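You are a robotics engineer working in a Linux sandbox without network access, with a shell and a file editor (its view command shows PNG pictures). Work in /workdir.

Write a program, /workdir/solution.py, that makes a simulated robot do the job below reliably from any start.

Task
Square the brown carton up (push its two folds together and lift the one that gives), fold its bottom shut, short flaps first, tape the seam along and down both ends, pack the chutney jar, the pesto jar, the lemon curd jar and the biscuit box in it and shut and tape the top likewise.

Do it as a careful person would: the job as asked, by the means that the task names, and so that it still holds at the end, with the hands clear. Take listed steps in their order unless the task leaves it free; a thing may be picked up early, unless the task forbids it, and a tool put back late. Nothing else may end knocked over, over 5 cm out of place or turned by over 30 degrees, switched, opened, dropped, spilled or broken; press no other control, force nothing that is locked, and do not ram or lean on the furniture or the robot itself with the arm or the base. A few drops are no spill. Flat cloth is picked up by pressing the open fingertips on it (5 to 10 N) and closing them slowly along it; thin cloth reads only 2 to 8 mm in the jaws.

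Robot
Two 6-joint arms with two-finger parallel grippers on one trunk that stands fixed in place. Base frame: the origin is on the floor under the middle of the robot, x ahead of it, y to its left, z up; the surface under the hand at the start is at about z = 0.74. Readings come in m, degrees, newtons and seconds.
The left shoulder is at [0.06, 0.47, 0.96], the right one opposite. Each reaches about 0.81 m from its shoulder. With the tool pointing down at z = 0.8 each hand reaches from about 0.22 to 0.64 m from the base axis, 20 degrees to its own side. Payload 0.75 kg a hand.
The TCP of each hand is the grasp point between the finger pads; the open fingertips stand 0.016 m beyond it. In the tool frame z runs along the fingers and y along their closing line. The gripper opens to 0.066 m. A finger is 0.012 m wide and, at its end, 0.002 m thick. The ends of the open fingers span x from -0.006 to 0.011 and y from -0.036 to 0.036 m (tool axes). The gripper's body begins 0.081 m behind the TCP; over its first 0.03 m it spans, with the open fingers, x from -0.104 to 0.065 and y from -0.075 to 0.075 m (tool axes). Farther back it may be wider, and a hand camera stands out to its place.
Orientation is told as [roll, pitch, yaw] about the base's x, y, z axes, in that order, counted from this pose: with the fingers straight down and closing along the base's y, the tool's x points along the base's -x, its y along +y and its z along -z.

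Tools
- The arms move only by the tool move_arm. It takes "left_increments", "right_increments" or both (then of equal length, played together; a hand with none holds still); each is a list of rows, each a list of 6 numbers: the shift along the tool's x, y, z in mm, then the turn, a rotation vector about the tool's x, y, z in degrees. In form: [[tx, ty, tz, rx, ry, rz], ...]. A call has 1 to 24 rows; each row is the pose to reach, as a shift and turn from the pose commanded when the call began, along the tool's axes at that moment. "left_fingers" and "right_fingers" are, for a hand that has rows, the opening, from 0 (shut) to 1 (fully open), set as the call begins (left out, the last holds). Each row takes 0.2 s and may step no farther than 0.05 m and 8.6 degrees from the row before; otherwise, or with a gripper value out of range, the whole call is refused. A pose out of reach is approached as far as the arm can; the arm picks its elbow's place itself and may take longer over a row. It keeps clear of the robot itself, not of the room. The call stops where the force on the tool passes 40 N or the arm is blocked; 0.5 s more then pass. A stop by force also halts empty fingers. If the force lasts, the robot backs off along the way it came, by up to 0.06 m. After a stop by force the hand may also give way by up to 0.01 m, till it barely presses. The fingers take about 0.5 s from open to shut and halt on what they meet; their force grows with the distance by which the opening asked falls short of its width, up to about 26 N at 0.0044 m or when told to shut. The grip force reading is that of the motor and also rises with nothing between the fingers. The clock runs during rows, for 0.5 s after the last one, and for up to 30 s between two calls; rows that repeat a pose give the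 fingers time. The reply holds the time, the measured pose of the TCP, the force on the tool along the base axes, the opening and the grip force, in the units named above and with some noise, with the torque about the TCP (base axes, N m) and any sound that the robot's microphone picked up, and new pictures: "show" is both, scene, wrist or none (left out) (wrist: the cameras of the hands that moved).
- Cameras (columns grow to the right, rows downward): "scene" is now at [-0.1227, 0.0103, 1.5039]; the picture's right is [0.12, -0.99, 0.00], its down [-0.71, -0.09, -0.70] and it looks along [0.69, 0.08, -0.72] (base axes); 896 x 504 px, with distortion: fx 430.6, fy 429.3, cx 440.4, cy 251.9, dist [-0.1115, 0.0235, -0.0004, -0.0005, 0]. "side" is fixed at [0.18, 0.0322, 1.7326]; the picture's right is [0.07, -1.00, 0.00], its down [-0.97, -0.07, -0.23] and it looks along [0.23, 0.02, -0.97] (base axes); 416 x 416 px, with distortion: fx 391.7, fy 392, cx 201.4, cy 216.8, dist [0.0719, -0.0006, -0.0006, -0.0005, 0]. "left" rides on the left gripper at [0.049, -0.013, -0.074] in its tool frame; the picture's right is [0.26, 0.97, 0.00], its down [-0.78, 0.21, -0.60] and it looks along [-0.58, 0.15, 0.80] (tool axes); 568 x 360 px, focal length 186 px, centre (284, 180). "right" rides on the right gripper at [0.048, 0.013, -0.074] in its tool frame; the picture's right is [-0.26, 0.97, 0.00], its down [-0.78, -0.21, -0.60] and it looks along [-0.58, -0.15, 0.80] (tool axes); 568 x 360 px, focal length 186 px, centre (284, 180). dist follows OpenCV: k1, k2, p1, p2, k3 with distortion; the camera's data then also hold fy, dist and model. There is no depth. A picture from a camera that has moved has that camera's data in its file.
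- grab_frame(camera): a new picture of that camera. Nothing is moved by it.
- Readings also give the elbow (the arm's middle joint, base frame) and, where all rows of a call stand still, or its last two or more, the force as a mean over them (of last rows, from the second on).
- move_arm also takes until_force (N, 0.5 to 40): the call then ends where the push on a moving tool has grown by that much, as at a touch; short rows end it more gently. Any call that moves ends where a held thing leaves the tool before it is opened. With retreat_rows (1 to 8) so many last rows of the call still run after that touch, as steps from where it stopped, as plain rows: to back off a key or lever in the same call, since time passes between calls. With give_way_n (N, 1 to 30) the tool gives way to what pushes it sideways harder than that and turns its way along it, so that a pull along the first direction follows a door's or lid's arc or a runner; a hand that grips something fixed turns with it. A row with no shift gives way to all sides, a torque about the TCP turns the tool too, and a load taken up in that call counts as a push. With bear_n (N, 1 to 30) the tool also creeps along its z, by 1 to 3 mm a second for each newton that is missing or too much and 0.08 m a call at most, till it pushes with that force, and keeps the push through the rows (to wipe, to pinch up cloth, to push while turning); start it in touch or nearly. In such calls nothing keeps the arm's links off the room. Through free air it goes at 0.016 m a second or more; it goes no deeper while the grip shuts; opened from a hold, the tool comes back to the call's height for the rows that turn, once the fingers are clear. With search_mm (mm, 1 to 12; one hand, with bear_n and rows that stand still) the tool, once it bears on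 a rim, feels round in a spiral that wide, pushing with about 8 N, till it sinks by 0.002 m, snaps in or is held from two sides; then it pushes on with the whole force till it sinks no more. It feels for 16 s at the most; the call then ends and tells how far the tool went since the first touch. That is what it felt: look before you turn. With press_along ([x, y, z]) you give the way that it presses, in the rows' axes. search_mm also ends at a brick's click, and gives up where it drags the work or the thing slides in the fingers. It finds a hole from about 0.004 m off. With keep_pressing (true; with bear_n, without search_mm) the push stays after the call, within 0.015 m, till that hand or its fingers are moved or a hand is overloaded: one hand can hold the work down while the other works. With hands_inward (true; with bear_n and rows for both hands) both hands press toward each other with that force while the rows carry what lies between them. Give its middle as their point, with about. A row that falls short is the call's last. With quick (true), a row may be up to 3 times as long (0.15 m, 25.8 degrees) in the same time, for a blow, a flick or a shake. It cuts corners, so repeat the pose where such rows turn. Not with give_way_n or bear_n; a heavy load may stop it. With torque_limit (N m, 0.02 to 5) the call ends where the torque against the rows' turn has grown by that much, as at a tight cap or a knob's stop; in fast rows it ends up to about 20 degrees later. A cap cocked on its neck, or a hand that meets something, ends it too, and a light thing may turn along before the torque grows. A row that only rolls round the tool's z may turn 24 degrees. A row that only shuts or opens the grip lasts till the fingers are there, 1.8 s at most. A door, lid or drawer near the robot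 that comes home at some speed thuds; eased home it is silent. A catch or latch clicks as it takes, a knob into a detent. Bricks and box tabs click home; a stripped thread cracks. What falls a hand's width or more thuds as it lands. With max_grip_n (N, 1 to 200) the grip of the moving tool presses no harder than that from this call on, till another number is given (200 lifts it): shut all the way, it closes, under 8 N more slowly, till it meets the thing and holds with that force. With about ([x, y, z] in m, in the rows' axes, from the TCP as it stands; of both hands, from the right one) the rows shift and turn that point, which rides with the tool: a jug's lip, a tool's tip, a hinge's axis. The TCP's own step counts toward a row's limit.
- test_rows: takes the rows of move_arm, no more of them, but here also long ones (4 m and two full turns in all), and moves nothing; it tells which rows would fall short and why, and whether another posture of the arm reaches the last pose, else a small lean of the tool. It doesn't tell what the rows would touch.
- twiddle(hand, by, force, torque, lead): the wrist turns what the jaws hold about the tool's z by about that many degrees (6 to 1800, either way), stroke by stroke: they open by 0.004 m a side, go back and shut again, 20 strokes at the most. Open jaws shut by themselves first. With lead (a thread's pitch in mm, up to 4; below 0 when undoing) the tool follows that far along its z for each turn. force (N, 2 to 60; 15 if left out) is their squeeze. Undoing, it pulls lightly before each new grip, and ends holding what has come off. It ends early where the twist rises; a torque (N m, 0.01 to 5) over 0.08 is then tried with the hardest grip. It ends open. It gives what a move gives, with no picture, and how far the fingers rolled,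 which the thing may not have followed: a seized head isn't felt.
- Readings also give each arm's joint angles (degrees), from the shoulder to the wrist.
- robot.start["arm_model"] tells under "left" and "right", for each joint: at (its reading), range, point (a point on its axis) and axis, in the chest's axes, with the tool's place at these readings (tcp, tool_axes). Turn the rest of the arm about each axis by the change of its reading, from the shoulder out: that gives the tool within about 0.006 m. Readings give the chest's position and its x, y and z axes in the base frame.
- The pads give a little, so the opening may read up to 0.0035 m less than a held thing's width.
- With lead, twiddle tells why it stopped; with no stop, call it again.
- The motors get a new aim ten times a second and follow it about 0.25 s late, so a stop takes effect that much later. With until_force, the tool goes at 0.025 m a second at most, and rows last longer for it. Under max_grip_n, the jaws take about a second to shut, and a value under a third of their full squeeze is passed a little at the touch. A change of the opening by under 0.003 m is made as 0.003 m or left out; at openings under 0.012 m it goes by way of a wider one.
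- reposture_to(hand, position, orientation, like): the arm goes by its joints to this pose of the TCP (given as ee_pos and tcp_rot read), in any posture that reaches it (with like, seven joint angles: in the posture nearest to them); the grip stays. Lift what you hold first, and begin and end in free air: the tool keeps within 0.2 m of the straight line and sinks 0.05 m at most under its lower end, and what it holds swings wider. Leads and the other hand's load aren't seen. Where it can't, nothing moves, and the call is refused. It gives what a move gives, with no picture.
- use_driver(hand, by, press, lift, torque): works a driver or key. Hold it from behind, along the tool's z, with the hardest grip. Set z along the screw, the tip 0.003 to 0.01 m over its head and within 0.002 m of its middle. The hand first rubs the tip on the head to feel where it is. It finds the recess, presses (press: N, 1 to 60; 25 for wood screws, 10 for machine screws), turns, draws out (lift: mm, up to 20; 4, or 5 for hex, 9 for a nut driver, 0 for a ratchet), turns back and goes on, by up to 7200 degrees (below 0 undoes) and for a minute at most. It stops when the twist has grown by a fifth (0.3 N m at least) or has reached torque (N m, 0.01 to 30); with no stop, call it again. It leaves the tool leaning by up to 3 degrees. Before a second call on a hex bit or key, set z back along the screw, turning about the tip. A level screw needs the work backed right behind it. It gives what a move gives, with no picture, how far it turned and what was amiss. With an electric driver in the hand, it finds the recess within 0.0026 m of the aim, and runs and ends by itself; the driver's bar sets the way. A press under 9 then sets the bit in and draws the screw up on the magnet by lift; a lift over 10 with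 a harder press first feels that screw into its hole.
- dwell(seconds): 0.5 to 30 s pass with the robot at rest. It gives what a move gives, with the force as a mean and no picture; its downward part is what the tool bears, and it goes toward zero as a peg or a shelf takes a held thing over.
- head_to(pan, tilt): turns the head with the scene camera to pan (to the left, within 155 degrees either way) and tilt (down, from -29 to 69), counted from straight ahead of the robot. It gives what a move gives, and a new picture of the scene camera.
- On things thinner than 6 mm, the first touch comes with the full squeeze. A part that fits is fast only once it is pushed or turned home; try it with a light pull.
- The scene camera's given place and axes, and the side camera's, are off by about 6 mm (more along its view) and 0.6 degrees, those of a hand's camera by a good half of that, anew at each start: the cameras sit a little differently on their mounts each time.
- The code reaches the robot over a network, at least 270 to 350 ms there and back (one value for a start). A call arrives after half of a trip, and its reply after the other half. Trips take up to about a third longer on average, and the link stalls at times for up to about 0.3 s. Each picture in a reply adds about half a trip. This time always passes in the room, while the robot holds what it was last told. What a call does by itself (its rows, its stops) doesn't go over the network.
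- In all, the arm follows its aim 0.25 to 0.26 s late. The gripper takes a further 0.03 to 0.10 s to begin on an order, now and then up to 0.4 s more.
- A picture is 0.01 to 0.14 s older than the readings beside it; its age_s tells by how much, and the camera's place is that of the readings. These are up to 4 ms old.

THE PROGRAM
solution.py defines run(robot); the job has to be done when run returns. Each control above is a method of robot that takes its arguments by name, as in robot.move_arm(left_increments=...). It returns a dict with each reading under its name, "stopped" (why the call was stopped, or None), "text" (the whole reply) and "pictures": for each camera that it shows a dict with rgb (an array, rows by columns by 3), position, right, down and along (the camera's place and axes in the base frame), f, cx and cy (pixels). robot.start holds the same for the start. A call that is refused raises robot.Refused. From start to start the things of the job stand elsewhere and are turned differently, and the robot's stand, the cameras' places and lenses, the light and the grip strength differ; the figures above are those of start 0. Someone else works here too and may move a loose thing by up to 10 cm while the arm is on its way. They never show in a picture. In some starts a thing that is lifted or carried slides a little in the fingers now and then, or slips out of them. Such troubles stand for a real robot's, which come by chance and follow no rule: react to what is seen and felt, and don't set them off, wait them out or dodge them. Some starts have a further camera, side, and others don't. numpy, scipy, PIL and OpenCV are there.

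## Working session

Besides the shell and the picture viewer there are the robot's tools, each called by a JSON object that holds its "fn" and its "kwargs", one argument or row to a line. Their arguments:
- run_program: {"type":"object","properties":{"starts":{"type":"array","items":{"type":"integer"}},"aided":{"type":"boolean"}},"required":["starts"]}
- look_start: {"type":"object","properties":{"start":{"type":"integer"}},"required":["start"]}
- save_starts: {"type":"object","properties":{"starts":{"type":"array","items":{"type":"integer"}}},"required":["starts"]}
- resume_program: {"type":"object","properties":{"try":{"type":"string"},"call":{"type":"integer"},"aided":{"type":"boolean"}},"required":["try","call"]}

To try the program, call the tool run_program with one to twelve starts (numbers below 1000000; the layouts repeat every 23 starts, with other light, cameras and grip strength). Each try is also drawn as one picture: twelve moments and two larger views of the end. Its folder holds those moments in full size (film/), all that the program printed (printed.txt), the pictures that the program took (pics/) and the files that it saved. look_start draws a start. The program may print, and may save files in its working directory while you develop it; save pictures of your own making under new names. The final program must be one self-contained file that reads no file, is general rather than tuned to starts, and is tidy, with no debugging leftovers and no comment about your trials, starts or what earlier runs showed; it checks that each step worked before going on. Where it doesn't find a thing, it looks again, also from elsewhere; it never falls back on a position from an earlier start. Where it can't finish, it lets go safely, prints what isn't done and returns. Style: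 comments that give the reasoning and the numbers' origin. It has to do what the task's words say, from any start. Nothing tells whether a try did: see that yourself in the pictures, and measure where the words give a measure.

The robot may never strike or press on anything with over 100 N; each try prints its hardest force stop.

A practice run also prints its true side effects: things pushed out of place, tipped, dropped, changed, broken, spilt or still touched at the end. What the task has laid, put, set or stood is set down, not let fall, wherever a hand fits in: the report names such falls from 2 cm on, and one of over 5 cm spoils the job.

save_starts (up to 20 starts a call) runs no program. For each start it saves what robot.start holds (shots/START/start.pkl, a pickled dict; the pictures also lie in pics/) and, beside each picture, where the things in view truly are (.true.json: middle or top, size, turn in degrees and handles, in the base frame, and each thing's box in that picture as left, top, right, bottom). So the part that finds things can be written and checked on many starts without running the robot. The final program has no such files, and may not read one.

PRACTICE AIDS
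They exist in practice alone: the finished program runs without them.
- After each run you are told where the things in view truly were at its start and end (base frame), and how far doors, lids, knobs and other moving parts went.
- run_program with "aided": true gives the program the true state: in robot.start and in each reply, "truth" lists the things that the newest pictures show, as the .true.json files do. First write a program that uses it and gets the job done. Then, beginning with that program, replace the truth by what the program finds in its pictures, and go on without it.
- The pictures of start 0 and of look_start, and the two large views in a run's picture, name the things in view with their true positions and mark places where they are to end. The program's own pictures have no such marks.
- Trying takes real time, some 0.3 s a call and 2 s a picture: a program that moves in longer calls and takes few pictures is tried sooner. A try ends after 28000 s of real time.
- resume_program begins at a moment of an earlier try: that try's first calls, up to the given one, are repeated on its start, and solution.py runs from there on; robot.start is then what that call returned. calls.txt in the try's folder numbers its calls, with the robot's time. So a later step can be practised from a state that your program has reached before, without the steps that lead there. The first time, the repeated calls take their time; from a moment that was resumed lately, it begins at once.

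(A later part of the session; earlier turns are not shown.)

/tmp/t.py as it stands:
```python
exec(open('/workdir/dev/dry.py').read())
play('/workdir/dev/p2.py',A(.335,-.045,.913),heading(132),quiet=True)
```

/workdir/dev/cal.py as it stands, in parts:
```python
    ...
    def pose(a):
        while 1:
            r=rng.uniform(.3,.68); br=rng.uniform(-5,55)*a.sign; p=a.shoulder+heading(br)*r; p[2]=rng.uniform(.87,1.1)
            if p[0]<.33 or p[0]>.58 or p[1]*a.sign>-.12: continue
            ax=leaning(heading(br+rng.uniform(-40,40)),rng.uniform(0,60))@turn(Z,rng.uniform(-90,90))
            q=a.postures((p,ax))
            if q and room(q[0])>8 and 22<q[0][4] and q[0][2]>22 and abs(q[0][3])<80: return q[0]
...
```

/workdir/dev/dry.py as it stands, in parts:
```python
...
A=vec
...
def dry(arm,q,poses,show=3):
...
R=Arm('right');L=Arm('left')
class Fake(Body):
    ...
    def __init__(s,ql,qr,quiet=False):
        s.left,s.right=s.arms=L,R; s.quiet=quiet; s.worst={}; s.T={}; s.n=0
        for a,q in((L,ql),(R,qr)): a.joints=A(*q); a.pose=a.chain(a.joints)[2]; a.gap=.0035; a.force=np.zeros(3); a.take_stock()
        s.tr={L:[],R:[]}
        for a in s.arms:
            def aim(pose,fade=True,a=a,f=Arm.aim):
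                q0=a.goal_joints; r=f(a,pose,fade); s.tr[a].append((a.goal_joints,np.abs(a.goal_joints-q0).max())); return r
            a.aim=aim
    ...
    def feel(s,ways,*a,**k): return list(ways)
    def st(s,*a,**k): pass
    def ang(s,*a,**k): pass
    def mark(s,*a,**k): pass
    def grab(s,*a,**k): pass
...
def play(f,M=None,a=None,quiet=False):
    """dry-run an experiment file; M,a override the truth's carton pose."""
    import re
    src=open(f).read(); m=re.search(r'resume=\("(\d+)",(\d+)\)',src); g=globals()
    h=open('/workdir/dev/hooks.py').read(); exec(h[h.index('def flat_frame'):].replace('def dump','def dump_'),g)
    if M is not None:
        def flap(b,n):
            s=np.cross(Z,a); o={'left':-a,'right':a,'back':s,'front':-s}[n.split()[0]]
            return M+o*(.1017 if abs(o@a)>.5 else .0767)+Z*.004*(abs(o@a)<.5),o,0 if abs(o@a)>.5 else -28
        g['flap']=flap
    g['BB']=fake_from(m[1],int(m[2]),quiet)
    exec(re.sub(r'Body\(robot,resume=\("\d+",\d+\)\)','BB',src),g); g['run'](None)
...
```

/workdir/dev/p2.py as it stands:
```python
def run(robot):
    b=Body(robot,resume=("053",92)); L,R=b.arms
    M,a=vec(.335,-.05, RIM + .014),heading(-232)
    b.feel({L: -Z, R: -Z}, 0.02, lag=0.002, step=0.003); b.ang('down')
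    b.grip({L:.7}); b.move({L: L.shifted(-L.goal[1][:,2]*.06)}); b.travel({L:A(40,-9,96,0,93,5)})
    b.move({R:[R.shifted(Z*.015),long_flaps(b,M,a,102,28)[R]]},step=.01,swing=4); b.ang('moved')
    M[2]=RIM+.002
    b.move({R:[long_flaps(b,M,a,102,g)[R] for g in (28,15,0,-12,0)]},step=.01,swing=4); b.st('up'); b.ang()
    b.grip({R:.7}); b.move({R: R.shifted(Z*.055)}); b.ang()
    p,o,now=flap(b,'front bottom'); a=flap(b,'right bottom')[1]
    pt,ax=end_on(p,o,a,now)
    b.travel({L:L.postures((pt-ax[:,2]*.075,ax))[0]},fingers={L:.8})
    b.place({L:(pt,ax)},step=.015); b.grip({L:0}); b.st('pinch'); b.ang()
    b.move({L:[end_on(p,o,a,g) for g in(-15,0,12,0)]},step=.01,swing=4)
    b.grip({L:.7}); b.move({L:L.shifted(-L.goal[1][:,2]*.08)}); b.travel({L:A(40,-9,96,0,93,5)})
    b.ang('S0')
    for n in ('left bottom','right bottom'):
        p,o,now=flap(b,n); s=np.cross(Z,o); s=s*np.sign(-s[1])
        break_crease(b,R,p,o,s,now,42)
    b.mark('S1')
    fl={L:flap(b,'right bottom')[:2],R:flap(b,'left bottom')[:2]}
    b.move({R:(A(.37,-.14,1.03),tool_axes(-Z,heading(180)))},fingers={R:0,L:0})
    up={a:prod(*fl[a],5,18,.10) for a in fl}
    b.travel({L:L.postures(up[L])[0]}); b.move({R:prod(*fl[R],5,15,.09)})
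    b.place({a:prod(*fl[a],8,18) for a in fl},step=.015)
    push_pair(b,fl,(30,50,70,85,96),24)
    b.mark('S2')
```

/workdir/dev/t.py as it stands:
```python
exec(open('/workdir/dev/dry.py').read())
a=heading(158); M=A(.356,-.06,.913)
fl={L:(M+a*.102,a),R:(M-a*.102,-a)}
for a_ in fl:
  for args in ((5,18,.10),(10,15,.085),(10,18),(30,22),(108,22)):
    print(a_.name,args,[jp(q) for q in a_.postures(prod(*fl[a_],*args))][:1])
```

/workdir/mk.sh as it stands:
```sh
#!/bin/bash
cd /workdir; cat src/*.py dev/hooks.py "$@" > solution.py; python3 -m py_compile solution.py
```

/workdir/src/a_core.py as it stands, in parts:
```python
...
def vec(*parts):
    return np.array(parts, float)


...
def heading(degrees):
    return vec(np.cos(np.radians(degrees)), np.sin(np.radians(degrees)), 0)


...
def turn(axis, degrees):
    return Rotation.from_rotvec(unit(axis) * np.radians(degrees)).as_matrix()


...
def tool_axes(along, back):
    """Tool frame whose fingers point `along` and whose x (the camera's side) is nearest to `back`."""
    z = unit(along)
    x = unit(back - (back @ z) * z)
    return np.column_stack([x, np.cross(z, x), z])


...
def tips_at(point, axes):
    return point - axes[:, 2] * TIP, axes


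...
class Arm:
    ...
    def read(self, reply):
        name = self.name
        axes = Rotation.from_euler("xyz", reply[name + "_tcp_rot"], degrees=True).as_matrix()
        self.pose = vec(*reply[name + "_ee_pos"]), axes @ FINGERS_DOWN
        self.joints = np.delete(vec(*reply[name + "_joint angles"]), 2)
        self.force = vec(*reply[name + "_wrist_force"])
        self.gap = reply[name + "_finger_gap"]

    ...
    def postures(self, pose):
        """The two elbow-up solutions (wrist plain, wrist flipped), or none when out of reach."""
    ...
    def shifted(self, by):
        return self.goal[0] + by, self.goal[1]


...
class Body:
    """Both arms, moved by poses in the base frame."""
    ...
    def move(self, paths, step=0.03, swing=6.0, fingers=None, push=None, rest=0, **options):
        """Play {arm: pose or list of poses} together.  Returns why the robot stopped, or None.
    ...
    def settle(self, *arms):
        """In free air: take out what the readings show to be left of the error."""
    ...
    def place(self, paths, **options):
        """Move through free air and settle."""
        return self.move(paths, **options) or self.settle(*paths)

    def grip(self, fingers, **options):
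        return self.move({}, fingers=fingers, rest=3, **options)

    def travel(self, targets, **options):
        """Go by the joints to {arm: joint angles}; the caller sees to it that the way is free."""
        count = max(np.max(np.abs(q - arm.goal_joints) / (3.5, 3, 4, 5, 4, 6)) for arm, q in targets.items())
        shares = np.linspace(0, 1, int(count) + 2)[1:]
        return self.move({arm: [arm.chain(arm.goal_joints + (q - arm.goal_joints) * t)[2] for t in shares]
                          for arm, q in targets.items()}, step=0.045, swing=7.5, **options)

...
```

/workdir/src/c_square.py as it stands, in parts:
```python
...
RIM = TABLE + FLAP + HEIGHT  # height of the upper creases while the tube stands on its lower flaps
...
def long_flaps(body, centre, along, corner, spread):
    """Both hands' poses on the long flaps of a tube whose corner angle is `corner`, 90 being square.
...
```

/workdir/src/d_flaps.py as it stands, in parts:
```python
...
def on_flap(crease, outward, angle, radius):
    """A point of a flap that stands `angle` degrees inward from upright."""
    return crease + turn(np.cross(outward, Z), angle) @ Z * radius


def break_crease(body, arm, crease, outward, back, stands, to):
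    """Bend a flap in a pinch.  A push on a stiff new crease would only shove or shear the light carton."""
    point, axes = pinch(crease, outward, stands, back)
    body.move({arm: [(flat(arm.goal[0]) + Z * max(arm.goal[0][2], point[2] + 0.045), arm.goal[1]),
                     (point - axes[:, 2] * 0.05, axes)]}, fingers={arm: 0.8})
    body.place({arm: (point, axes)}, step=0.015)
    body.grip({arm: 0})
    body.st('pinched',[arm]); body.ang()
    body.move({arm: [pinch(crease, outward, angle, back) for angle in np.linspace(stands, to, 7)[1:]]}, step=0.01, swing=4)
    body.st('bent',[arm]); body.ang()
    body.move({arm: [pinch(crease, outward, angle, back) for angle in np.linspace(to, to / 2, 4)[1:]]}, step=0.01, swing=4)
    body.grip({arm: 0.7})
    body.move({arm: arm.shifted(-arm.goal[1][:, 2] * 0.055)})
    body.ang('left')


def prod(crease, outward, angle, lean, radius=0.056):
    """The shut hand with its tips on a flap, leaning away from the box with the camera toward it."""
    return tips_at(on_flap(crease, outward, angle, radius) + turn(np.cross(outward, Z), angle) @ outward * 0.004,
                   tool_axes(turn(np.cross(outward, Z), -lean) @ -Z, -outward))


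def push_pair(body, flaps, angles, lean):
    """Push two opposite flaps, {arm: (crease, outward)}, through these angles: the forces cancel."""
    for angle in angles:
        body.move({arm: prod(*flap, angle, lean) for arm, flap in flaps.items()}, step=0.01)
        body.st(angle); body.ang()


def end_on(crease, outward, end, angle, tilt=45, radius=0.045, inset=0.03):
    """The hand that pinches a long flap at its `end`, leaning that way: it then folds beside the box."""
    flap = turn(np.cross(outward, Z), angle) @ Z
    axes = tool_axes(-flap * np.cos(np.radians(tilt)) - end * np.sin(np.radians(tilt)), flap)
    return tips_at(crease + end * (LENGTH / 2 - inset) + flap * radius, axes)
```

```bash
cd /workdir && sed -i 's/tilt=45, radius=0.045, inset=0.03/tilt=28, radius=0.04, inset=0.04/; s/np.sin(np.radians(tilt)), flap)/np.sin(np.radians(tilt)), -flap)/' src/d_flaps.py && sed -i 's/pt-ax\[:,2\]\*.075/pt-ax[:,2]*.06/' dev/p2.py && python3 /tmp/t.py; ./mk.sh dev/p2.py
```

```text
(no output)
```

{"fn": "resume_program", "kwargs": {
  "try": "053_start0",
  "call": 92,
  "aided": true
}}

```text
start 0: the program crashed; ended at 188 s after 36 calls; force stops 0; side effects: none; picture: runs/059_start0/film.png
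truly, at the start (base frame, m): brown carton middle [0.358, 0.006, 0.742], turned -72.0 degrees; chutney jar middle [0.684, 0.192, 0.778], turned 73.0 degrees; brown carton inside top [0.316, -0.008, 0.818], turned -72.0 degrees; pesto jar middle [0.605, 0.204, 0.778], turned 82.0 degrees; lemon curd jar middle [0.526, 0.217, 0.778], turned 91.0 degrees; biscuit box middle [0.447, 0.229, 0.774], turned 81.0 degrees; brown carton back bottom flap middle [0.319, -0.164, 0.751], turned to 0.0 degrees (shut 90.0, open 0.0); brown carton back wall middle [0.404, -0.137, 0.751], turned to 178.0 degrees (shut 90.0, open 0.0); brown carton front bottom flap middle [0.274, -0.021, 0.742], turned to 0.0 degrees (shut 90.0, open 0.0); brown carton left bottom flap middle [0.27, 0.004, 0.748], turned to 0.0 degrees (shut 90.0, open 0.0); brown carton left wall middle [0.351, 0.03, 0.748], turned to 2.0 degrees (shut 90.0, open 0.0); brown carton back top flap middle [0.488, -0.11, 0.751], turned to 0.0 degrees (shut 90.0, open 0.0); brown carton front top flap middle [0.443, 0.033, 0.742], turned to 0.0 degrees (shut 90.0, open 0.0); brown carton left top flap middle [0.432, 0.055, 0.748], turned to 0.0 degrees (shut 90.0, open 0.0); pantry tray middle [0.558, 0.212, 0.746], turned 81.0 degrees
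truly, at the end (base frame, m): brown carton middle [0.392, 0.012, 0.866], turned 125.0 degrees; chutney jar middle [0.684, 0.192, 0.778], turned 73.0 degrees; brown carton inside top [0.329, -0.032, 0.911], turned 125.0 degrees; pesto jar middle [0.605, 0.204, 0.778], turned 82.0 degrees; lemon curd jar middle [0.526, 0.217, 0.778], turned 91.0 degrees; biscuit box middle [0.447, 0.229, 0.774], turned 81.0 degrees; brown carton left bottom flap middle [0.375, -0.095, 0.95], turned to 17.1 degrees (shut 90.0, open 0.0); brown carton front bottom flap middle [0.395, 0.014, 0.955], turned to -6.0 degrees (shut 90.0, open 0.0); brown carton back bottom flap middle [0.249, -0.057, 0.955], turned to -6.6 degrees (shut 90.0, open 0.0); brown carton left wall middle [0.38, -0.105, 0.866], turned to 80.2 degrees (shut 90.0, open 0.0); brown carton right bottom flap middle [0.264, 0.062, 0.951], turned to 0.0 degrees (shut 90.0, open 0.0); brown carton back wall middle [0.253, -0.054, 0.866], turned to 99.8 degrees (shut 90.0, open 0.0); brown carton right wall middle [0.264, 0.062, 0.866], turned to 80.2 degrees (shut 90.0, open 0.0); brown carton left top flap middle [0.381, -0.106, 0.782], turned to -1.1 degrees (shut 90.0, open 0.0); brown carton front top flap middle [0.391, 0.011, 0.778], turned to 0.8 degrees (shut 90.0, open 0.0); brown carton back top flap middle [0.253, -0.054, 0.778], turned to 0.5 degrees (shut 90.0, open 0.0)
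truly, parts that move: brown carton back bottom flap turns from 90 (shut) to 0 (open) degrees: 0 at the start, -29.8 to 0 on the way, -6.6 at the end; brown carton back wall turns from 90 (shut) to 0 (open) degrees: 178 at the start, 85.2 to 178 on the way, 99.8 at the end; brown carton front bottom flap turns from 90 (shut) to 0 (open) degrees: 0 at the start, -29.1 to 1.1 on the way, -6 at the end; brown carton left bottom flap turns from 90 (shut) to 0 (open) degrees: 0 at the start, -1.4 to 38.5 on the way, 17.1 at the end; brown carton left wall turns from 90 (shut) to 0 (open) degrees: 2 at the start, 2 to 94.8 on the way, 80.2 at the end; brown carton back top flap turns from 90 (shut) to 0 (open) degrees: 0 at the start, -0.1 to 1.6 on the way, 0.5 at the end; brown carton front top flap turns from 90 (shut) to 0 (open) degrees: 0 at the start, 0 to 1.3 on the way, 0.8 at the end; brown carton left top flap turns from 90 (shut) to 0 (open) degrees: 0 at the start, -1.1 to 0 on the way, -1.1 at the end
Traceback (most recent call last):
  File "solution.py", line 589, in run
    break_crease(b,R,p,o,s,now,42)
    ~~~~~~~~~~~~^^^^^^^^^^^^^^^^^^
  File "solution.py", line 471, in break_crease
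    body.move({arm: [(flat(arm.goal[0]) + Z * max(arm.goal[0][2], point[2] + 0.045), arm.goal[1]),
    ~~~~~~~~~^^^^^^^^^^^^^^^^^^^^^^^^^^^^^^^^^^^^^^^^^^^^^^^^^^^^^^^^^^^^^^^^^^^^^^^^^^^^^^^^^^^^^
  File "solution.py", line 232, in move
    rows[arm].append(arm.aim(pose))
                     ~~~~~~~^^^^^^
  File "solution.py", line 142, in aim
    raise Failed(f"the {self.name} arm cannot reach {np.round(pose[0], 3)}")
<run_path>.Failed: the right arm cannot reach [0.298 0.016 1.012]
```

```bash
cd /workdir && ./L; python3 dev/mont.py last scene 1.0 5 280,100,700,450 -10:
```

```text
/workdir/runs/059_start0/ 03:52
down #97 baB=-29 frB=-29 lw=93 | c [0.384, 0.012, 0.869] 155.0 90 
moved #102 baB=-29 frB=-29 lw=84 | c [0.403, 0.007, 0.875] 131.0 91 
up #103 l tip[0.298 0.27  1.065] lag[ 1. -1.  1.] F[ 5. -4.  1.] g0.0462 r tip[ 0.271 -0.087  0.961] lag[  3.  -4. -10.] F[2. 7. 9.] g0.0025
 #104 baB=-4 frB=-29 lw=84 | c [0.401, 0.006, 0.866] 131.0 90 
 #107 baB=-6 frB=-29 lw=84 | c [0.401, 0.006, 0.866] 131.0 90 
pinch #111 l tip[0.382 0.065 0.953] lag[-1.  3. -1.] F[-1.  0.  4.] g0.0025 r tip[ 0.275 -0.091  1.007] lag[-0. -0. -1.] F[ 1.  1. -3.] g0.0462
 #112 baB=-7 frB=-27 lw=82 | c [0.398, 0.005, 0.867] 125.0 87 
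S0 #117 baB=-7 frB=-3 lw=81 | c [0.398, 0.006, 0.866] 122.0 90 
pinched #121 r tip[ 0.381 -0.112  0.944] lag[ 1. -0.  3.] F[-0.  0.  3.] g0.0023
 #122 baB=-7 frB=-3 lw=82 | c [0.392, 0.011, 0.866] 124.0 90 
bent #123 r tip[ 0.375 -0.091  0.94 ] lag[-2. -0. -2.] F[ -6. -14.  -0.] g0.0025
 #124 baB=-7 frB=-6 leB=38 lw=79 | c [0.393, 0.013, 0.868] 125.0 90 
left #128 baB=-7 frB=-6 leB=17 lw=80 | c [0.392, 0.012, 0.866] 125.0 90 
/workdir/runs/059_start0 10 (2100, 700)
```

```bash
cd /workdir
python3 - <<'E'
s=open('/workdir/src/d_flaps.py').read()
s=s[:s.index('def break_crease')]+'''def nip(crease, outward, side, angle, tilt, radius=0.034):
    """The hand that pinches a flap, its tips `radius` from the point `crease`.

    It leans by `tilt` in the flap's plane toward `side`, where its camera is.
    """
    flap = turn(np.cross(outward, Z), angle) @ Z
    s, c = np.sin(np.radians(tilt)), np.cos(np.radians(tilt))
    return tips_at(crease + flap * radius, tool_axes(-flap * c - side * s, side * c - flap * s))


def bend_flap(body, arm, hold, angles):
    """Bend a flap in a pinch, `hold(angle)` being the hand's pose: a push would shove the light carton."""
    point, axes = hold(angles[0])
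    body.move({arm: (point - axes[:, 2] * 0.055, axes)}, fingers={arm: 0.8})
    body.place({arm: (point, axes)}, step=0.015)
    body.grip({arm: 0})
    body.st('pinched',[arm]); body.ang()
    for start, end in zip(angles, angles[1:]):
        body.move({arm: [hold(angle) for angle in np.linspace(start, end, 5)[1:]]}, step=0.01, swing=4)
        body.st('bent',[arm]); body.ang()
    body.grip({arm: 0.7})
    body.move({arm: arm.shifted(-arm.goal[1][:, 2] * 0.055)})
    body.ang('left')


'''+s[s.index('def prod'):s.index('def end_on')].rstrip()+'\n'
open('/workdir/src/d_flaps.py','w').write(s)
E
cat > dev/p2.py <<'E'
def run(robot):
    b=Body(robot,resume=("059",128)); L,R=b.arms
    p,o,now=flap(b,'right bottom'); s=np.cross(Z,o)
    bend_flap(b,R,lambda g: nip(p-s*.025,o,s,g,22),(now,42,25))
    b.mark('S1')
    fl={L:flap(b,'right bottom')[:2],R:flap(b,'left bottom')[:2]}
    b.move({R:(A(.37,-.14,1.03),tool_axes(-Z,heading(180)))},fingers={R:0,L:0})
    up={a:prod(*fl[a],5,18,.10) for a in fl}
    b.travel({L:L.postures(up[L])[0]}); b.move({R:prod(*fl[R],5,15,.09)})
    b.place({a:prod(*fl[a],8,18) for a in fl},step=.015)
    push_pair(b,fl,(30,50,70,85,96),24)
    b.mark('S2')
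E
cat > /tmp/t.py <<'E'
exec(open('/workdir/dev/dry.py').read())
play('/workdir/dev/p2.py',quiet=True)
E
python3 /tmp/t.py; ./mk.sh dev/p2.py
```

```text
Traceback (most recent call last):
  File "/tmp/t.py", line 2, in <module>
    play('/workdir/dev/p2.py',quiet=True)
    ~~~~^^^^^^^^^^^^^^^^^^^^^^^^^^^^^^^^^
  File "<string>", line 64, in play
  File "<string>", line 9, in run
  File "<string>", line 281, in travel
  File "<string>", line 232, in move
  File "<string>", line 32, in aim
  File "<string>", line 142, in aim
Failed: the left arm cannot reach [0.264 0.062 1.028]
```

```bash
cd /workdir && python3 - <<'E'
s=open('/workdir/src/d_flaps.py').read()
s=s[:s.index('def prod')]+'''def prod(crease, outward, angle, lean, back, radius=0.056):
    """The shut hand with its tips on a flap, leaning away from the box."""
    return tips_at(on_flap(crease, outward, angle, radius) + turn(np.cross(outward, Z), angle) @ outward * 0.004,
                   tool_axes(turn(np.cross(outward, Z), -lean) @ -Z, back))
'''
open('/workdir/src/d_flaps.py','w').write(s)
E
cat > dev/p2.py <<'E'
def run(robot):
    b=Body(robot,resume=("059",128)); L,R=b.arms
    p,o,now=flap(b,'right bottom'); s=np.cross(Z,o)
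    bend_flap(b,R,lambda g: nip(p-s*.025,o,s,g,22),(now,42,25))
    b.mark('S1')
    N,a,_=flap(b,'right bottom'); F,_,_=flap(b,'left bottom'); s=np.cross(Z,a)
    P=lambda g,r=.056,l=27: {L:prod(N,a,g,l,a,r),R:prod(F,-a,g,l,s,r)}
    b.move({R:P(5,.095,15)[R]},fingers={R:0,L:0})
    b.travel({L:L.postures(P(5,.1)[L])[0]})
    b.place(P(8),step=.015)
    for g in (30,50,70,85,96):
        b.move(P(g),step=.01); b.st(g); b.ang()
    b.mark('S2')
E
python3 /tmp/t.py; ./mk.sh dev/p2.py
```

```text
(no output)
```

{"fn": "resume_program", "kwargs": {
  "try": "059_start0",
  "call": 128,
  "aided": true
}}

```text
start 0: the program ran to its end; ended at 223 s after 26 calls; force stops 0; side effects: carton left bottom is still touched; carton right bottom is still touched; picture: runs/060_start0/film.png
truly, at the start (base frame, m): brown carton middle [0.358, 0.006, 0.742], turned -72.0 degrees; chutney jar middle [0.684, 0.192, 0.778], turned 73.0 degrees; brown carton inside top [0.316, -0.008, 0.818], turned -72.0 degrees; pesto jar middle [0.605, 0.204, 0.778], turned 82.0 degrees; lemon curd jar middle [0.526, 0.217, 0.778], turned 91.0 degrees; biscuit box middle [0.447, 0.229, 0.774], turned 81.0 degrees; brown carton back bottom flap middle [0.319, -0.164, 0.751], turned to 0.0 degrees (shut 90.0, open 0.0); brown carton back wall middle [0.404, -0.137, 0.751], turned to 178.0 degrees (shut 90.0, open 0.0); brown carton front bottom flap middle [0.274, -0.021, 0.742], turned to 0.0 degrees (shut 90.0, open 0.0); brown carton left bottom flap middle [0.27, 0.004, 0.748], turned to 0.0 degrees (shut 90.0, open 0.0); brown carton left wall middle [0.351, 0.03, 0.748], turned to 2.0 degrees (shut 90.0, open 0.0); brown carton back top flap middle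 [0.488, -0.11, 0.751], turned to 0.0 degrees (shut 90.0, open 0.0); brown carton front top flap middle [0.443, 0.033, 0.742], turned to 0.0 degrees (shut 90.0, open 0.0); brown carton left top flap middle [0.432, 0.055, 0.748], turned to 0.0 degrees (shut 90.0, open 0.0); pantry tray middle [0.558, 0.212, 0.746], turned 81.0 degrees
truly, at the end (base frame, m): brown carton middle [0.396, 0.031, 0.866], turned 129.0 degrees; chutney jar middle [0.684, 0.192, 0.778], turned 73.0 degrees; brown carton inside top [0.337, -0.017, 0.911], turned 129.0 degrees; pesto jar middle [0.605, 0.204, 0.778], turned 82.0 degrees; lemon curd jar middle [0.526, 0.217, 0.778], turned 91.0 degrees; biscuit box middle [0.447, 0.229, 0.774], turned 81.0 degrees; brown carton left bottom flap middle [0.376, -0.058, 0.921], turned to 77.5 degrees (shut 90.0, open 0.0); brown carton right bottom flap middle [0.288, 0.037, 0.921], turned to 77.6 degrees (shut 90.0, open 0.0); brown carton left wall middle [0.396, -0.09, 0.866], turned to 83.6 degrees (shut 90.0, open 0.0); brown carton right wall middle [0.267, 0.068, 0.866], turned to 83.6 degrees (shut 90.0, open 0.0); brown carton front bottom flap middle [0.408, 0.041, 0.951], turned to -24.0 degrees (shut 90.0, open 0.0); brown carton back bottom flap middle [0.255, -0.063, 0.952], turned to -24.5 degrees (shut 90.0, open 0.0); brown carton back wall middle [0.267, -0.053, 0.866], turned to 96.4 degrees (shut 90.0, open 0.0); brown carton left top flap middle [0.396, -0.091, 0.781], turned to -1.1 degrees (shut 90.0, open 0.0); brown carton right top flap middle [0.267, 0.067, 0.781], turned to 0.9 degrees (shut 90.0, open 0.0); brown carton front top flap middle [0.392, 0.028, 0.777], turned to 7.2 degrees (shut 90.0, open 0.0)
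truly, parts that move: brown carton back bottom flap turns from 90 (shut) to 0 (open) degrees: 0 at the start, -29.8 to 0 on the way, -24.5 at the end; brown carton back wall turns from 90 (shut) to 0 (open) degrees: 178 at the start, 85.2 to 178 on the way, 96.4 at the end; brown carton front bottom flap turns from 90 (shut) to 0 (open) degrees: 0 at the start, -29.1 to 1.1 on the way, -24 at the end; brown carton left bottom flap turns from 90 (shut) to 0 (open) degrees: 0 at the start, -1.4 to 77.5 on the way, 77.5 at the end; brown carton left wall turns from 90 (shut) to 0 (open) degrees: 2 at the start, 2 to 94.8 on the way, 83.6 at the end; brown carton back top flap turns from 90 (shut) to 0 (open) degrees: 0 at the start, -0.1 to 1.6 on the way, 1 at the end; brown carton front top flap turns from 90 (shut) to 0 (open) degrees: 0 at the start, 0 to 7.2 on the way, 7.2 at the end; brown carton left top flap turns from 90 (shut) to 0 (open) degrees: 0 at the start, -1.1 to 0 on the way, -1.1 at the end
```

```bash
cd /workdir && ./L; python3 dev/mont.py last scene 1.0 5 280,100,700,450 -10:
```

```text
/workdir/runs/060_start0/ 03:56
pinched #132 r tip[0.288 0.072 0.945] lag[-1.  1.  2.] F[-2. -6.  0.] g0.0025
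 #133 baB=-7 frB=-6 leB=17 lw=80 | c [0.39, 0.022, 0.866] 127.0 90 
bent #134 r tip[0.294 0.053 0.941] lag[ 2. -1. -3.] F[5. 8. 0.] g0.0027
 #135 baB=-7 frB=-6 leB=17 lw=79 riB=38 | c [0.388, 0.022, 0.867] 129.0 90 
bent #136 r tip[0.293 0.059 0.944] lag[-0.  1. -0.] F[-4. -8. -0.] g0.0025
 #137 baB=-7 frB=-6 leB=17 lw=80 riB=23 | c [0.389, 0.023, 0.867] 128.0 90 
left #140 baB=-7 frB=-6 leB=17 lw=80 riB=17 | c [0.39, 0.024, 0.866] 128.0 90 
== MARK S1 140
30 #145 l tip[0.27  0.045 0.964] lag[ 0.  1. -1.] F[-5.  9. -2.] g0.0000 r tip[ 0.378 -0.076  0.964] lag[-5.  5. -0.] F[-5. -8.  1.] g0.0000
 #146 baB=-7 frB=-6 leB=25 lw=80 riB=29 | c [0.388, 0.025, 0.866] 129.0 90 
50 #147 l tip[0.277 0.032 0.954] lag[ 1.  0. -2.] F[-5.  9.  2.] g0.0000 r tip[ 0.374 -0.064  0.955] lag[-8.  7. -3.] F[-1. -5.  6.] g0.0000
 #148 baB=-9 frB=-7 leB=42 lw=79 riB=47 | c [0.389, 0.025, 0.866] 129.0 90 
70 #149 l tip[0.282 0.023 0.941] lag[ 1. -0. -5.] F[-7. 12.  6.] g0.0000 r tip[ 0.37  -0.055  0.942] lag[-9.  7. -6.] F[ 2. -2. 10.] g0.0000
 #150 baB=-18 frB=-17 leB=62 lw=79 riB=64 | c [0.389, 0.026, 0.866] 129.0 90 
85 #151 l tip[0.29  0.021 0.934] lag[ -5.  -2. -12.] F[-5. 11. 18.] g0.0000 r tip[ 0.371 -0.052  0.933] lag[-12.   8. -11.] F[ 3. -6. 16.] g0.0000
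 #152 baB=-24 frB=-23 frT=4 leB=73 lw=81 riB=73 | c [0.393, 0.028, 0.866] 129.0 90 
96 #153 l tip[0.297 0.022 0.93 ] lag[-11.  -4. -19.] F[-3. 13. 24.] g0.0000 r tip[ 0.374 -0.051  0.929] lag[-15.   8. -17.] F[ 4. -6. 23.] g0.0000
 #154 baB=-24 frB=-24 frT=7 leB=77 lw=84 riB=78 | c [0.396, 0.031, 0.866] 129.0 90 
== MARK S2 154
/workdir/runs/060_start0 10 (2100, 700)
```

View /workdir/v/m.png

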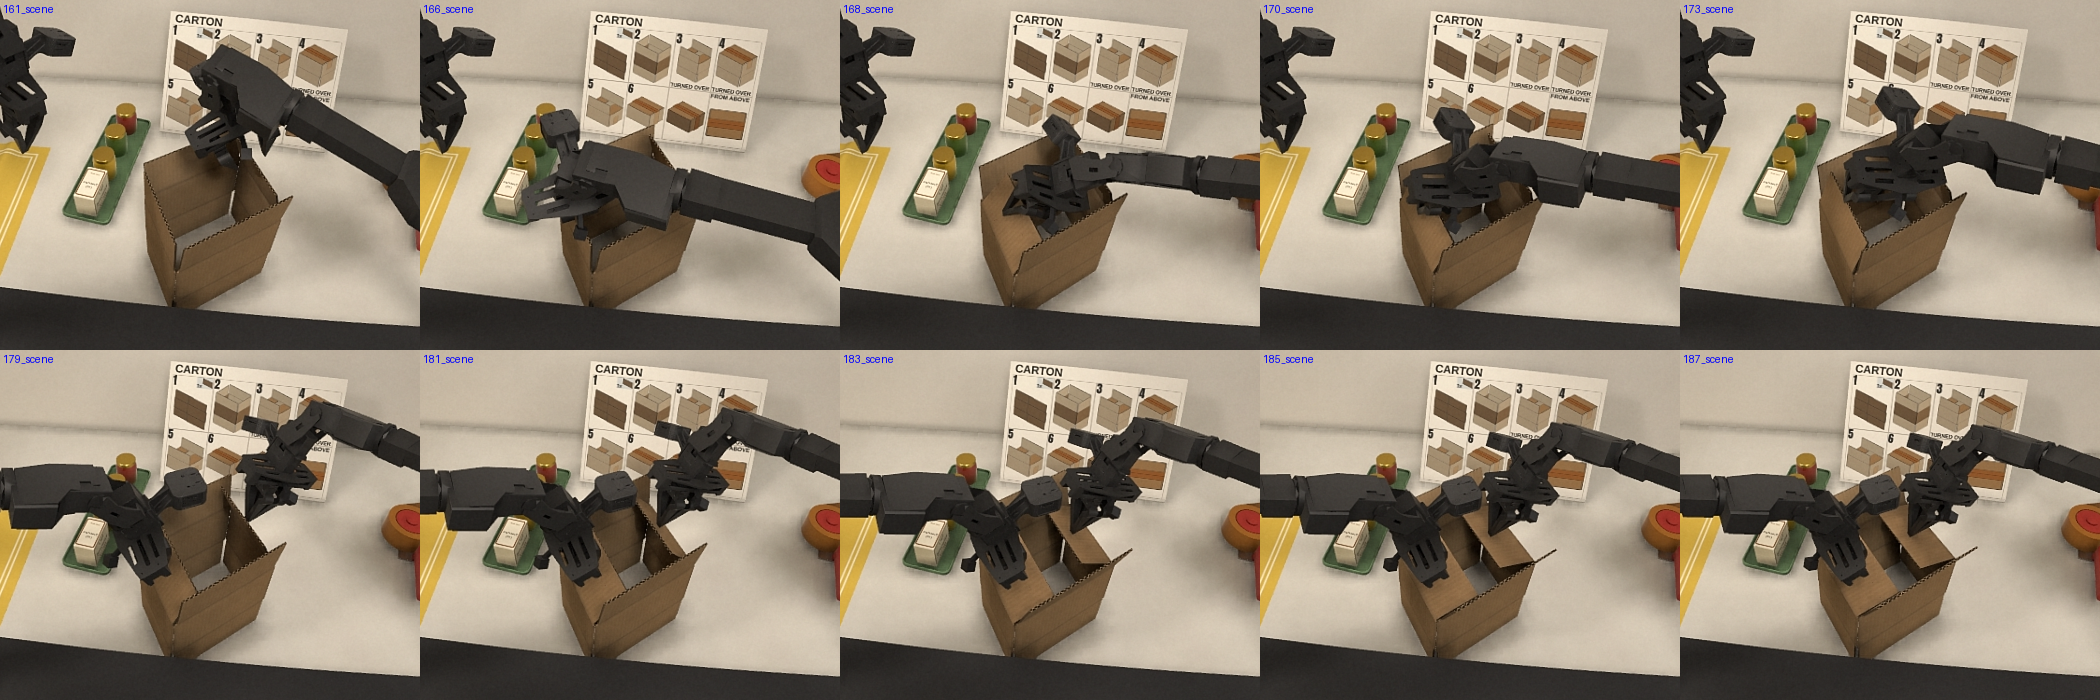

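```bash
cd /workdir
cat > dev/p3.py <<'E'
def run(robot):
    b=Body(robot,resume=("060",154)); L,R=b.arms
    b.move({a:(a.pose[0]-Z*.006,a.goal[1]) for a in b.arms}); b.ang()
    b.move({L:L.shifted(Z*.06+heading(129)*.025)},fingers={L:0}); b.ang()
    N,a,_=flap(b,'right bottom'); p,o,now=flap(b,'front bottom'); a=np.cross(Z,o); 
    H=lambda g,r=.002: nip(p+a*.055,o,a,g,28,r)
    b.move({L:H(-16,.105)},fingers={L:1}); b.settle(L)
    b.move({L:H(-16,.05)},step=.015); b.st(); b.ang()
    b.move({L:H(-16,.02)},step=.01); b.st(); b.ang()
    b.move({L:H(-16,0)},step=.01); b.st(); b.ang()
    b.grip({L:0}); b.st('pinch'); b.ang(); b.grab('left')
    for g in (-5,5,15,25,35,45,25):
        b.move({L:H(g)},step=.01,swing=4); b.st(g); b.ang()
        if L.gap>.012: break
    b.grip({L:.5}); b.ang(); b.move({L:L.shifted(-L.goal[1][:,2]*.1)}); b.ang('D')
E
cat > /tmp/t.py <<'E'
import sys
exec(open('/workdir/dev/dry.py').read())
play(sys.argv[1],quiet=len(sys.argv)<3)
E
cp /tmp/t.py dev/t.py; python3 dev/t.py dev/p3.py; ./mk.sh dev/p3.py
```

```text
(no output)
```

{"fn": "resume_program", "kwargs": {
  "try": "060_start0",
  "call": 154,
  "aided": true
}}

```text
start 0: the program ran to its end; ended at 258 s after 33 calls; force stops 2, the hardest at 56 N; side effects: carton front bottom is still touched; picture: runs/061_start0/film.png
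truly, at the start (base frame, m): brown carton middle [0.358, 0.006, 0.742], turned -72.0 degrees; chutney jar middle [0.684, 0.192, 0.778], turned 73.0 degrees; brown carton inside top [0.316, -0.008, 0.818], turned -72.0 degrees; pesto jar middle [0.605, 0.204, 0.778], turned 82.0 degrees; lemon curd jar middle [0.526, 0.217, 0.778], turned 91.0 degrees; biscuit box middle [0.447, 0.229, 0.774], turned 81.0 degrees; brown carton back bottom flap middle [0.319, -0.164, 0.751], turned to 0.0 degrees (shut 90.0, open 0.0); brown carton back wall middle [0.404, -0.137, 0.751], turned to 178.0 degrees (shut 90.0, open 0.0); brown carton front bottom flap middle [0.274, -0.021, 0.742], turned to 0.0 degrees (shut 90.0, open 0.0); brown carton left bottom flap middle [0.27, 0.004, 0.748], turned to 0.0 degrees (shut 90.0, open 0.0); brown carton left wall middle [0.351, 0.03, 0.748], turned to 2.0 degrees (shut 90.0, open 0.0); brown carton back top flap middle [0.488, -0.11, 0.751], turned to 0.0 degrees (shut 90.0, open 0.0); brown carton front top flap middle [0.443, 0.033, 0.742], turned to 0.0 degrees (shut 90.0, open 0.0); brown carton left top flap middle [0.432, 0.055, 0.748], turned to 0.0 degrees (shut 90.0, open 0.0); pantry tray middle [0.558, 0.212, 0.746], turned 81.0 degrees
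truly, at the end (base frame, m): brown carton middle [0.377, 0.12, 0.927], turned 140.0 degrees; chutney jar middle [0.684, 0.192, 0.778], turned 73.0 degrees; brown carton inside top [0.323, 0.054, 0.902], turned 140.0 degrees; pesto jar middle [0.605, 0.204, 0.778], turned 82.0 degrees; lemon curd jar middle [0.526, 0.217, 0.778], turned 91.0 degrees; biscuit box middle [0.447, 0.229, 0.774], turned 81.0 degrees; brown carton left bottom flap middle [0.361, -0.005, 0.931], turned to 36.1 degrees (shut 90.0, open 0.0); brown carton front bottom flap middle [0.337, 0.077, 0.993], turned to -11.1 degrees (shut 90.0, open 0.0); brown carton left wall middle [0.415, 0.02, 0.876], turned to 81.2 degrees (shut 90.0, open 0.0); brown carton right bottom flap middle [0.237, 0.093, 0.918], turned to 37.2 degrees (shut 90.0, open 0.0); brown carton back bottom flap middle [0.25, 0.0, 0.87], turned to -12.4 degrees (shut 90.0, open 0.0); brown carton right wall middle [0.259, 0.151, 0.866], turned to 81.2 degrees (shut 90.0, open 0.0); brown carton back wall middle [0.297, 0.051, 0.815], turned to 98.8 degrees (shut 90.0, open 0.0); brown carton left top flap middle [0.457, 0.065, 0.818], turned to -0.6 degrees (shut 90.0, open 0.0); brown carton front top flap middle [0.421, 0.167, 0.865], turned to 1.3 degrees (shut 90.0, open 0.0); brown carton right top flap middle [0.281, 0.209, 0.815], turned to -38.5 degrees (shut 90.0, open 0.0)
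truly, parts that move: brown carton back bottom flap turns from 90 (shut) to 0 (open) degrees: 0 at the start, -24.5 to 0 on the way, -12.4 at the end; brown carton back wall turns from 90 (shut) to 0 (open) degrees: 178 at the start, 92.6 to 178 on the way, 98.8 at the end; brown carton front bottom flap turns from 90 (shut) to 0 (open) degrees: 0 at the start, -24 to 0 on the way, -11.1 at the end; brown carton left bottom flap turns from 90 (shut) to 0 (open) degrees: 0 at the start, 0 to 78.8 on the way, 36.1 at the end; brown carton left wall turns from 90 (shut) to 0 (open) degrees: 2 at the start, 2 to 87.4 on the way, 81.2 at the end; brown carton back top flap turns from 90 (shut) to 0 (open) degrees: 0 at the start, -1.7 to 34.6 on the way, 34.6 at the end; brown carton front top flap turns from 90 (shut) to 0 (open) degrees: 0 at the start, 0 to 7.7 on the way, 1.3 at the end; brown carton left top flap turns from 90 (shut) to 0 (open) degrees: 0 at the start, -1.5 to 0 on the way, -0.6 at the end
```

```bash
cd /workdir && ./L; python3 dev/mont.py last scene,left 0.9 4 280,100,848,460 -12:
```

```text
/workdir/runs/061_start0/ 04:00
 #156 baB=-12 frB=-14 frT=7 leB=78 lw=85 riB=72 | c [0.396, 0.032, 0.866] 129.0 90 
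 #158 baB=-12 frB=-14 frT=8 leB=78 lw=85 riB=41 | c [0.396, 0.032, 0.866] 129.0 90 
 #161 l tip[0.372 0.084 0.963] lag[ 0. -0.  2.] F[1. 1. 3.] g0.0659 r tip[ 0.375 -0.052  0.928] lag[-1.  0. -6.] F[-6. -5.  4.] g0.0000
 #162 baB=-12 frB=-14 frT=8 leB=78 lw=85 riB=41 | c [0.397, 0.033, 0.866] 129.0 90 
 #163 l tip[0.368 0.08  0.938] lag[-2. -1. -1.] F[1. 0. 6.] g0.0659 r tip[ 0.375 -0.052  0.929] lag[-1. -0. -6.] F[-5. -5.  3.] g0.0000
 #164 baB=-12 frB=-14 frT=7 leB=78 lw=85 riB=57 | c [0.397, 0.033, 0.866] 130.0 90 
 #165 l tip[0.367 0.077 0.923] lag[-5. -2. -5.] F[ 3. -0.  7.] g0.0659 r tip[ 0.375 -0.052  0.929] lag[-1. -0. -6.] F[-6. -5.  4.] g0.0000
 #166 baB=-12 frB=-14 frT=7 leB=78 lw=85 riB=74 | c [0.397, 0.033, 0.866] 130.0 90 
pinch #167 l tip[0.361 0.073 0.92 ] lag[ 1.  2. -3.] F[-0.  0.  8.] g0.0032 r tip[ 0.376 -0.052  0.928] lag[-2. -0. -6.] F[-5. -3.  4.] g0.0000
 #168 baB=-12 frB=-15 frT=3 leB=79 lw=87 riB=66 | c [0.395, 0.034, 0.866] 130.0 90 
-5 #170 l tip[0.358 0.072 0.925] lag[ 4.  3. -6.] F[-2.  5.  3.] g0.0034 r tip[ 0.375 -0.05   0.93 ] lag[-1. -2. -7.] F[-3. -4.  9.] g0.0000
 #171 baB=-12 frB=-14 leB=78 lw=85 riB=67 | c [0.395, 0.036, 0.871] 131.0 92 
STOPPED 172 stopped in row 3 (left hand): the force on the tool passed its limit at 47 N (the readings are from after the 
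5 #172 l tip[0.351 0.069 0.94 ] lag[0. 0. 0.] F[-1.  1.  0.] g0.0029 r tip[ 0.378 -0.052  0.938] lag[ -4.   0. -15.] F[-0. -2.  2.] g0.0000
 #173 baB=-12 frB=-14 leB=78 lw=85 riB=67 | c [0.395, 0.039, 0.886] 135.0 97 
STOPPED 174 stopped in row 5 (left hand): the force on the tool passed its limit at 56 N (the readings are from after the 
15 #174 l tip[0.342 0.066 0.948] lag[0. 0. 0.] F[-1.  1.  4.] g0.0029 r tip[ 0.376 -0.053  0.943] lag[ -3.   1. -20.] F[-1. -0.  1.] g0.0000
 #175 baB=-12 frB=-13 leB=77 lw=85 riB=67 | c [0.391, 0.042, 0.895] 138.0 102 
25 #176 l tip[0.344 0.05  0.956] lag[ 17.  23. -37.] F[-9.  2. 32.] g0.0050 r tip[ 0.393 -0.062  0.952] lag[-18.  11. -29.] F[ 3. -5. 10.] g0.0000
 #177 baB=-12 frB=-8 leB=77 lw=86 riB=69 riT=-20 | c [0.404, 0.035, 0.909] 144.0 108 
35 #178 l tip[0.355 0.051 0.951] lag[  6.  22. -31.] F[-5.  1. 14.] g0.0053 r tip[ 0.377 -0.05   0.948] lag[ -2.  -2. -25.] F[1. 0. 2.] g0.0000
 #179 baB=-12 frB=-8 leB=76 lw=86 riB=69 riT=-60 | c [0.423, 0.041, 0.912] 139.0 124 
45 #180 l tip[0.357 0.054 0.946] lag[  4.  19. -27.] F[-3. -1. 12.] g0.0053 r tip[ 0.377 -0.05   0.947] lag[ -2.  -2. -25.] F[0. 1. 1.] g0.0000
 #181 baB=-12 frB=-9 leB=76 lw=86 riB=69 riT=-73 | c [0.43, 0.048, 0.917] 137.0 135 
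25 #182 l tip[0.371 0.07  0.947] lag[ -9.   4. -27.] F[ 1. -5. 11.] g0.0050 r tip[ 0.376 -0.05   0.947] lag[ -2.  -2. -24.] F[ 0. -0.  1.] g0.0000
 #183 baB=-12 baT=35 frB=-16 leB=46 lw=86 riB=47 riT=-71 | c [0.441, 0.062, 0.914] 138.0 130 
  [184] left hand out of reach, approached as far as the arm can: row 1 (row 1: the arm can't take that pose from this posture; short by 0.0 m and 4.0 degrees)
 #185 baB=-12 frB=-16 leB=46 lw=83 riB=47 riT=-71 | c [0.436, 0.053, 0.916] 137.0 133 
D #187 baB=-12 frB=-11 leB=36 lw=81 riB=37 riT=-38 | c [0.377, 0.12, 0.927] 140.0 136 
/workdir/runs/061_start0 12 (2044, 972)
```

View /workdir/v/m.png

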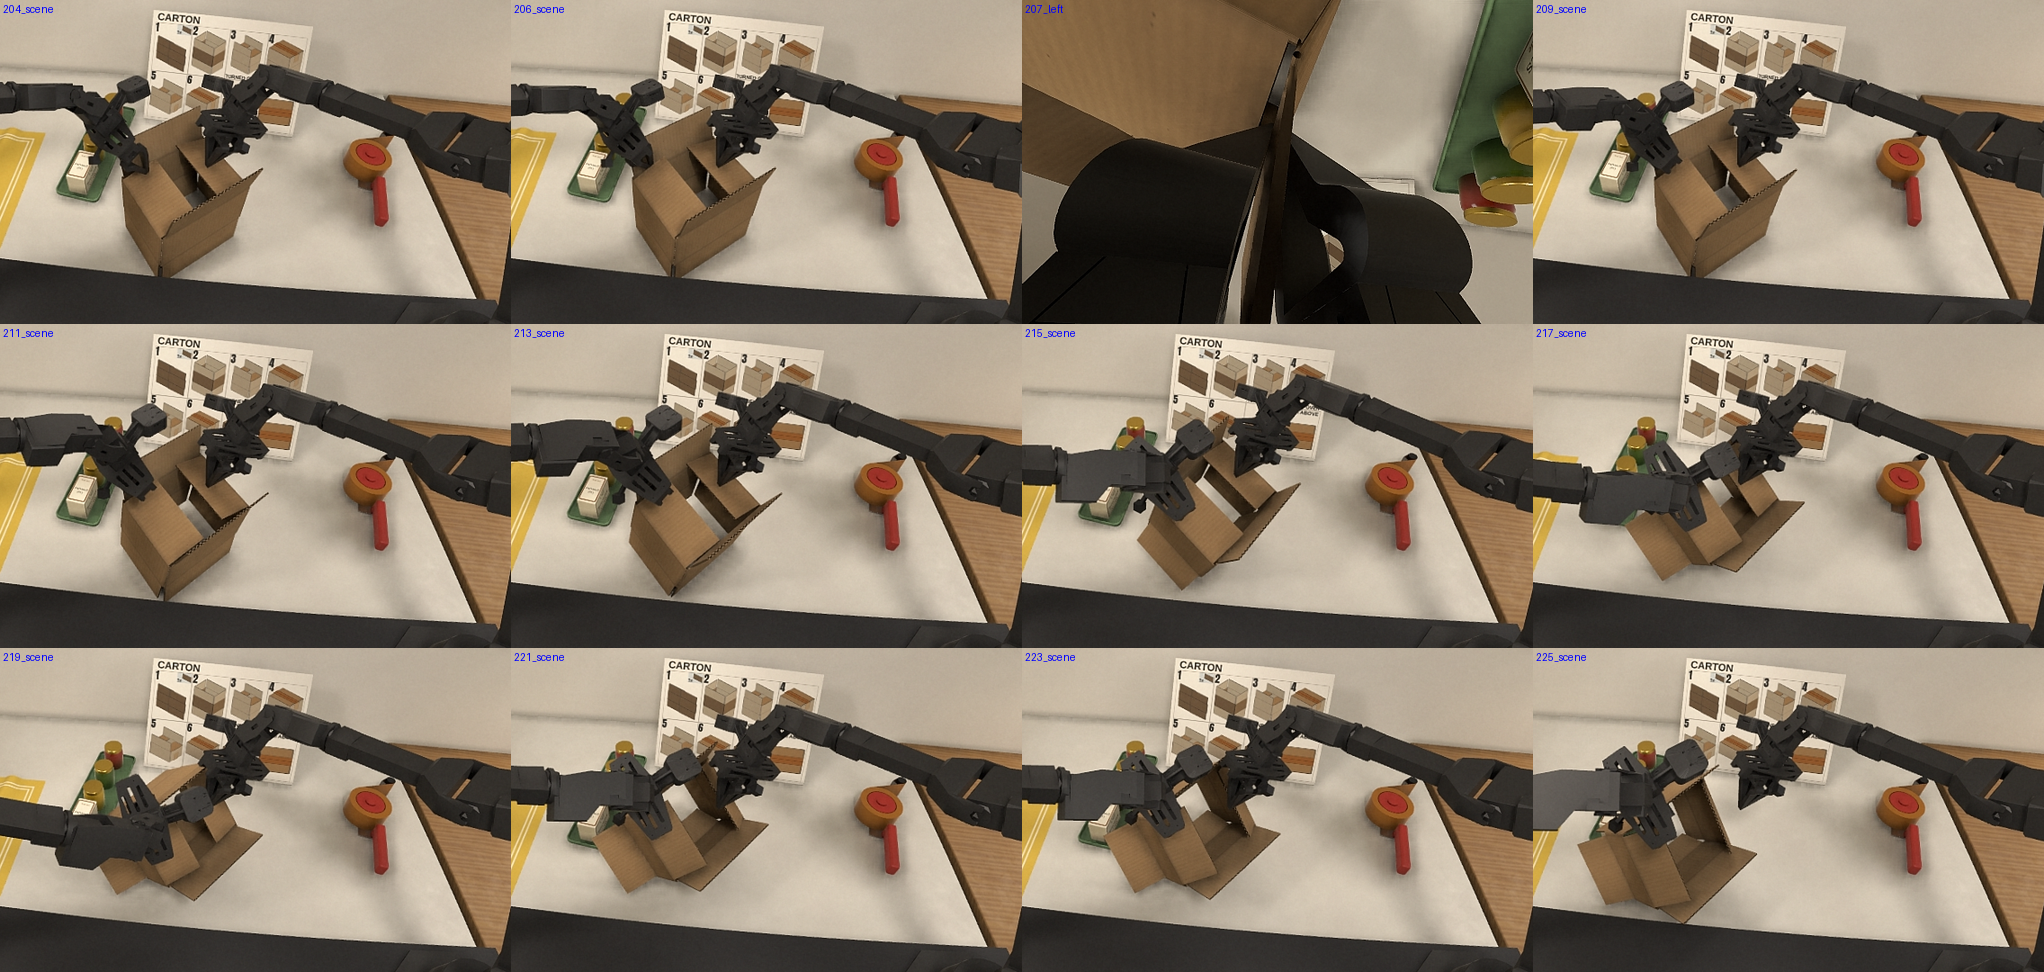

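```bash
cd /workdir
python3 - <<'E'
s=open('/workdir/dev/hooks.py').read()
s=s.replace("        for a in s.arms:\n            if a.name+'_increments' in k","        if r.get('stopped') and not getattr(s,'soft',0): s.ang('stop'); raise SystemExit\n        for a in s.arms:\n            if a.name+'_increments' in k")
open('/workdir/dev/hooks.py','w').write(s)
E
cat > dev/p2.py <<'E'
def run(robot):
    b=Body(robot,resume=("061",76)); L,R=b.arms
    for x, y, bearing, corner, spread, height in (
            (0.32, -0.10, -135, 60, 5, 0.02), (0.33, -0.07, -155, 90, 10, 0.02), (0.33, -0.06, -170, 115, 15, 0.02),
            (0.33, -0.06, -175, 148, 20, 0.02), (0.33, -0.06, -175, 122, 12, 0.02), (0.33, -0.06, -178, 104, 8, 0.016)):
        b.move(long_flaps(b, vec(x, y, RIM + height), heading(bearing), corner, spread), step=0.01, swing=4)
        b.st(corner); b.ang()
    b.grip({L:.7}); b.move({L: L.shifted(-L.goal[1][:,2]*.05+Y*.01)}); b.travel({L:A(40,-9,96,0,93,5)}); b.ang()
    b.move({R:long_flaps(b,vec(.345,-.06,RIM+.014),heading(-212),102,0)[R]},step=.01,swing=4); b.ang('moved')
    b.feel({R:-Z},.02,lag=.002,step=.003)
    b.grip({R:.7}); b.move({R: R.shifted(Z*.055)}); b.ang('S0')
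    for n in ('left bottom','right bottom'):
        p,o,now=flap(b,n); s=np.cross(Z,o); s=s*np.sign(-s[1])
        bend_flap(b,R,lambda g: nip(p-s*.015,o,s,g,15),(now,42,25))
    b.mark('S1')
E
cat > /tmp/t.py <<'E'
exec(open('/workdir/dev/dry.py').read())
play('/workdir/dev/p2.py',A(.345,-.055,.913),heading(152),quiet=True)
E
python3 /tmp/t.py; ./mk.sh dev/p2.py
```

```text
(no output)
```

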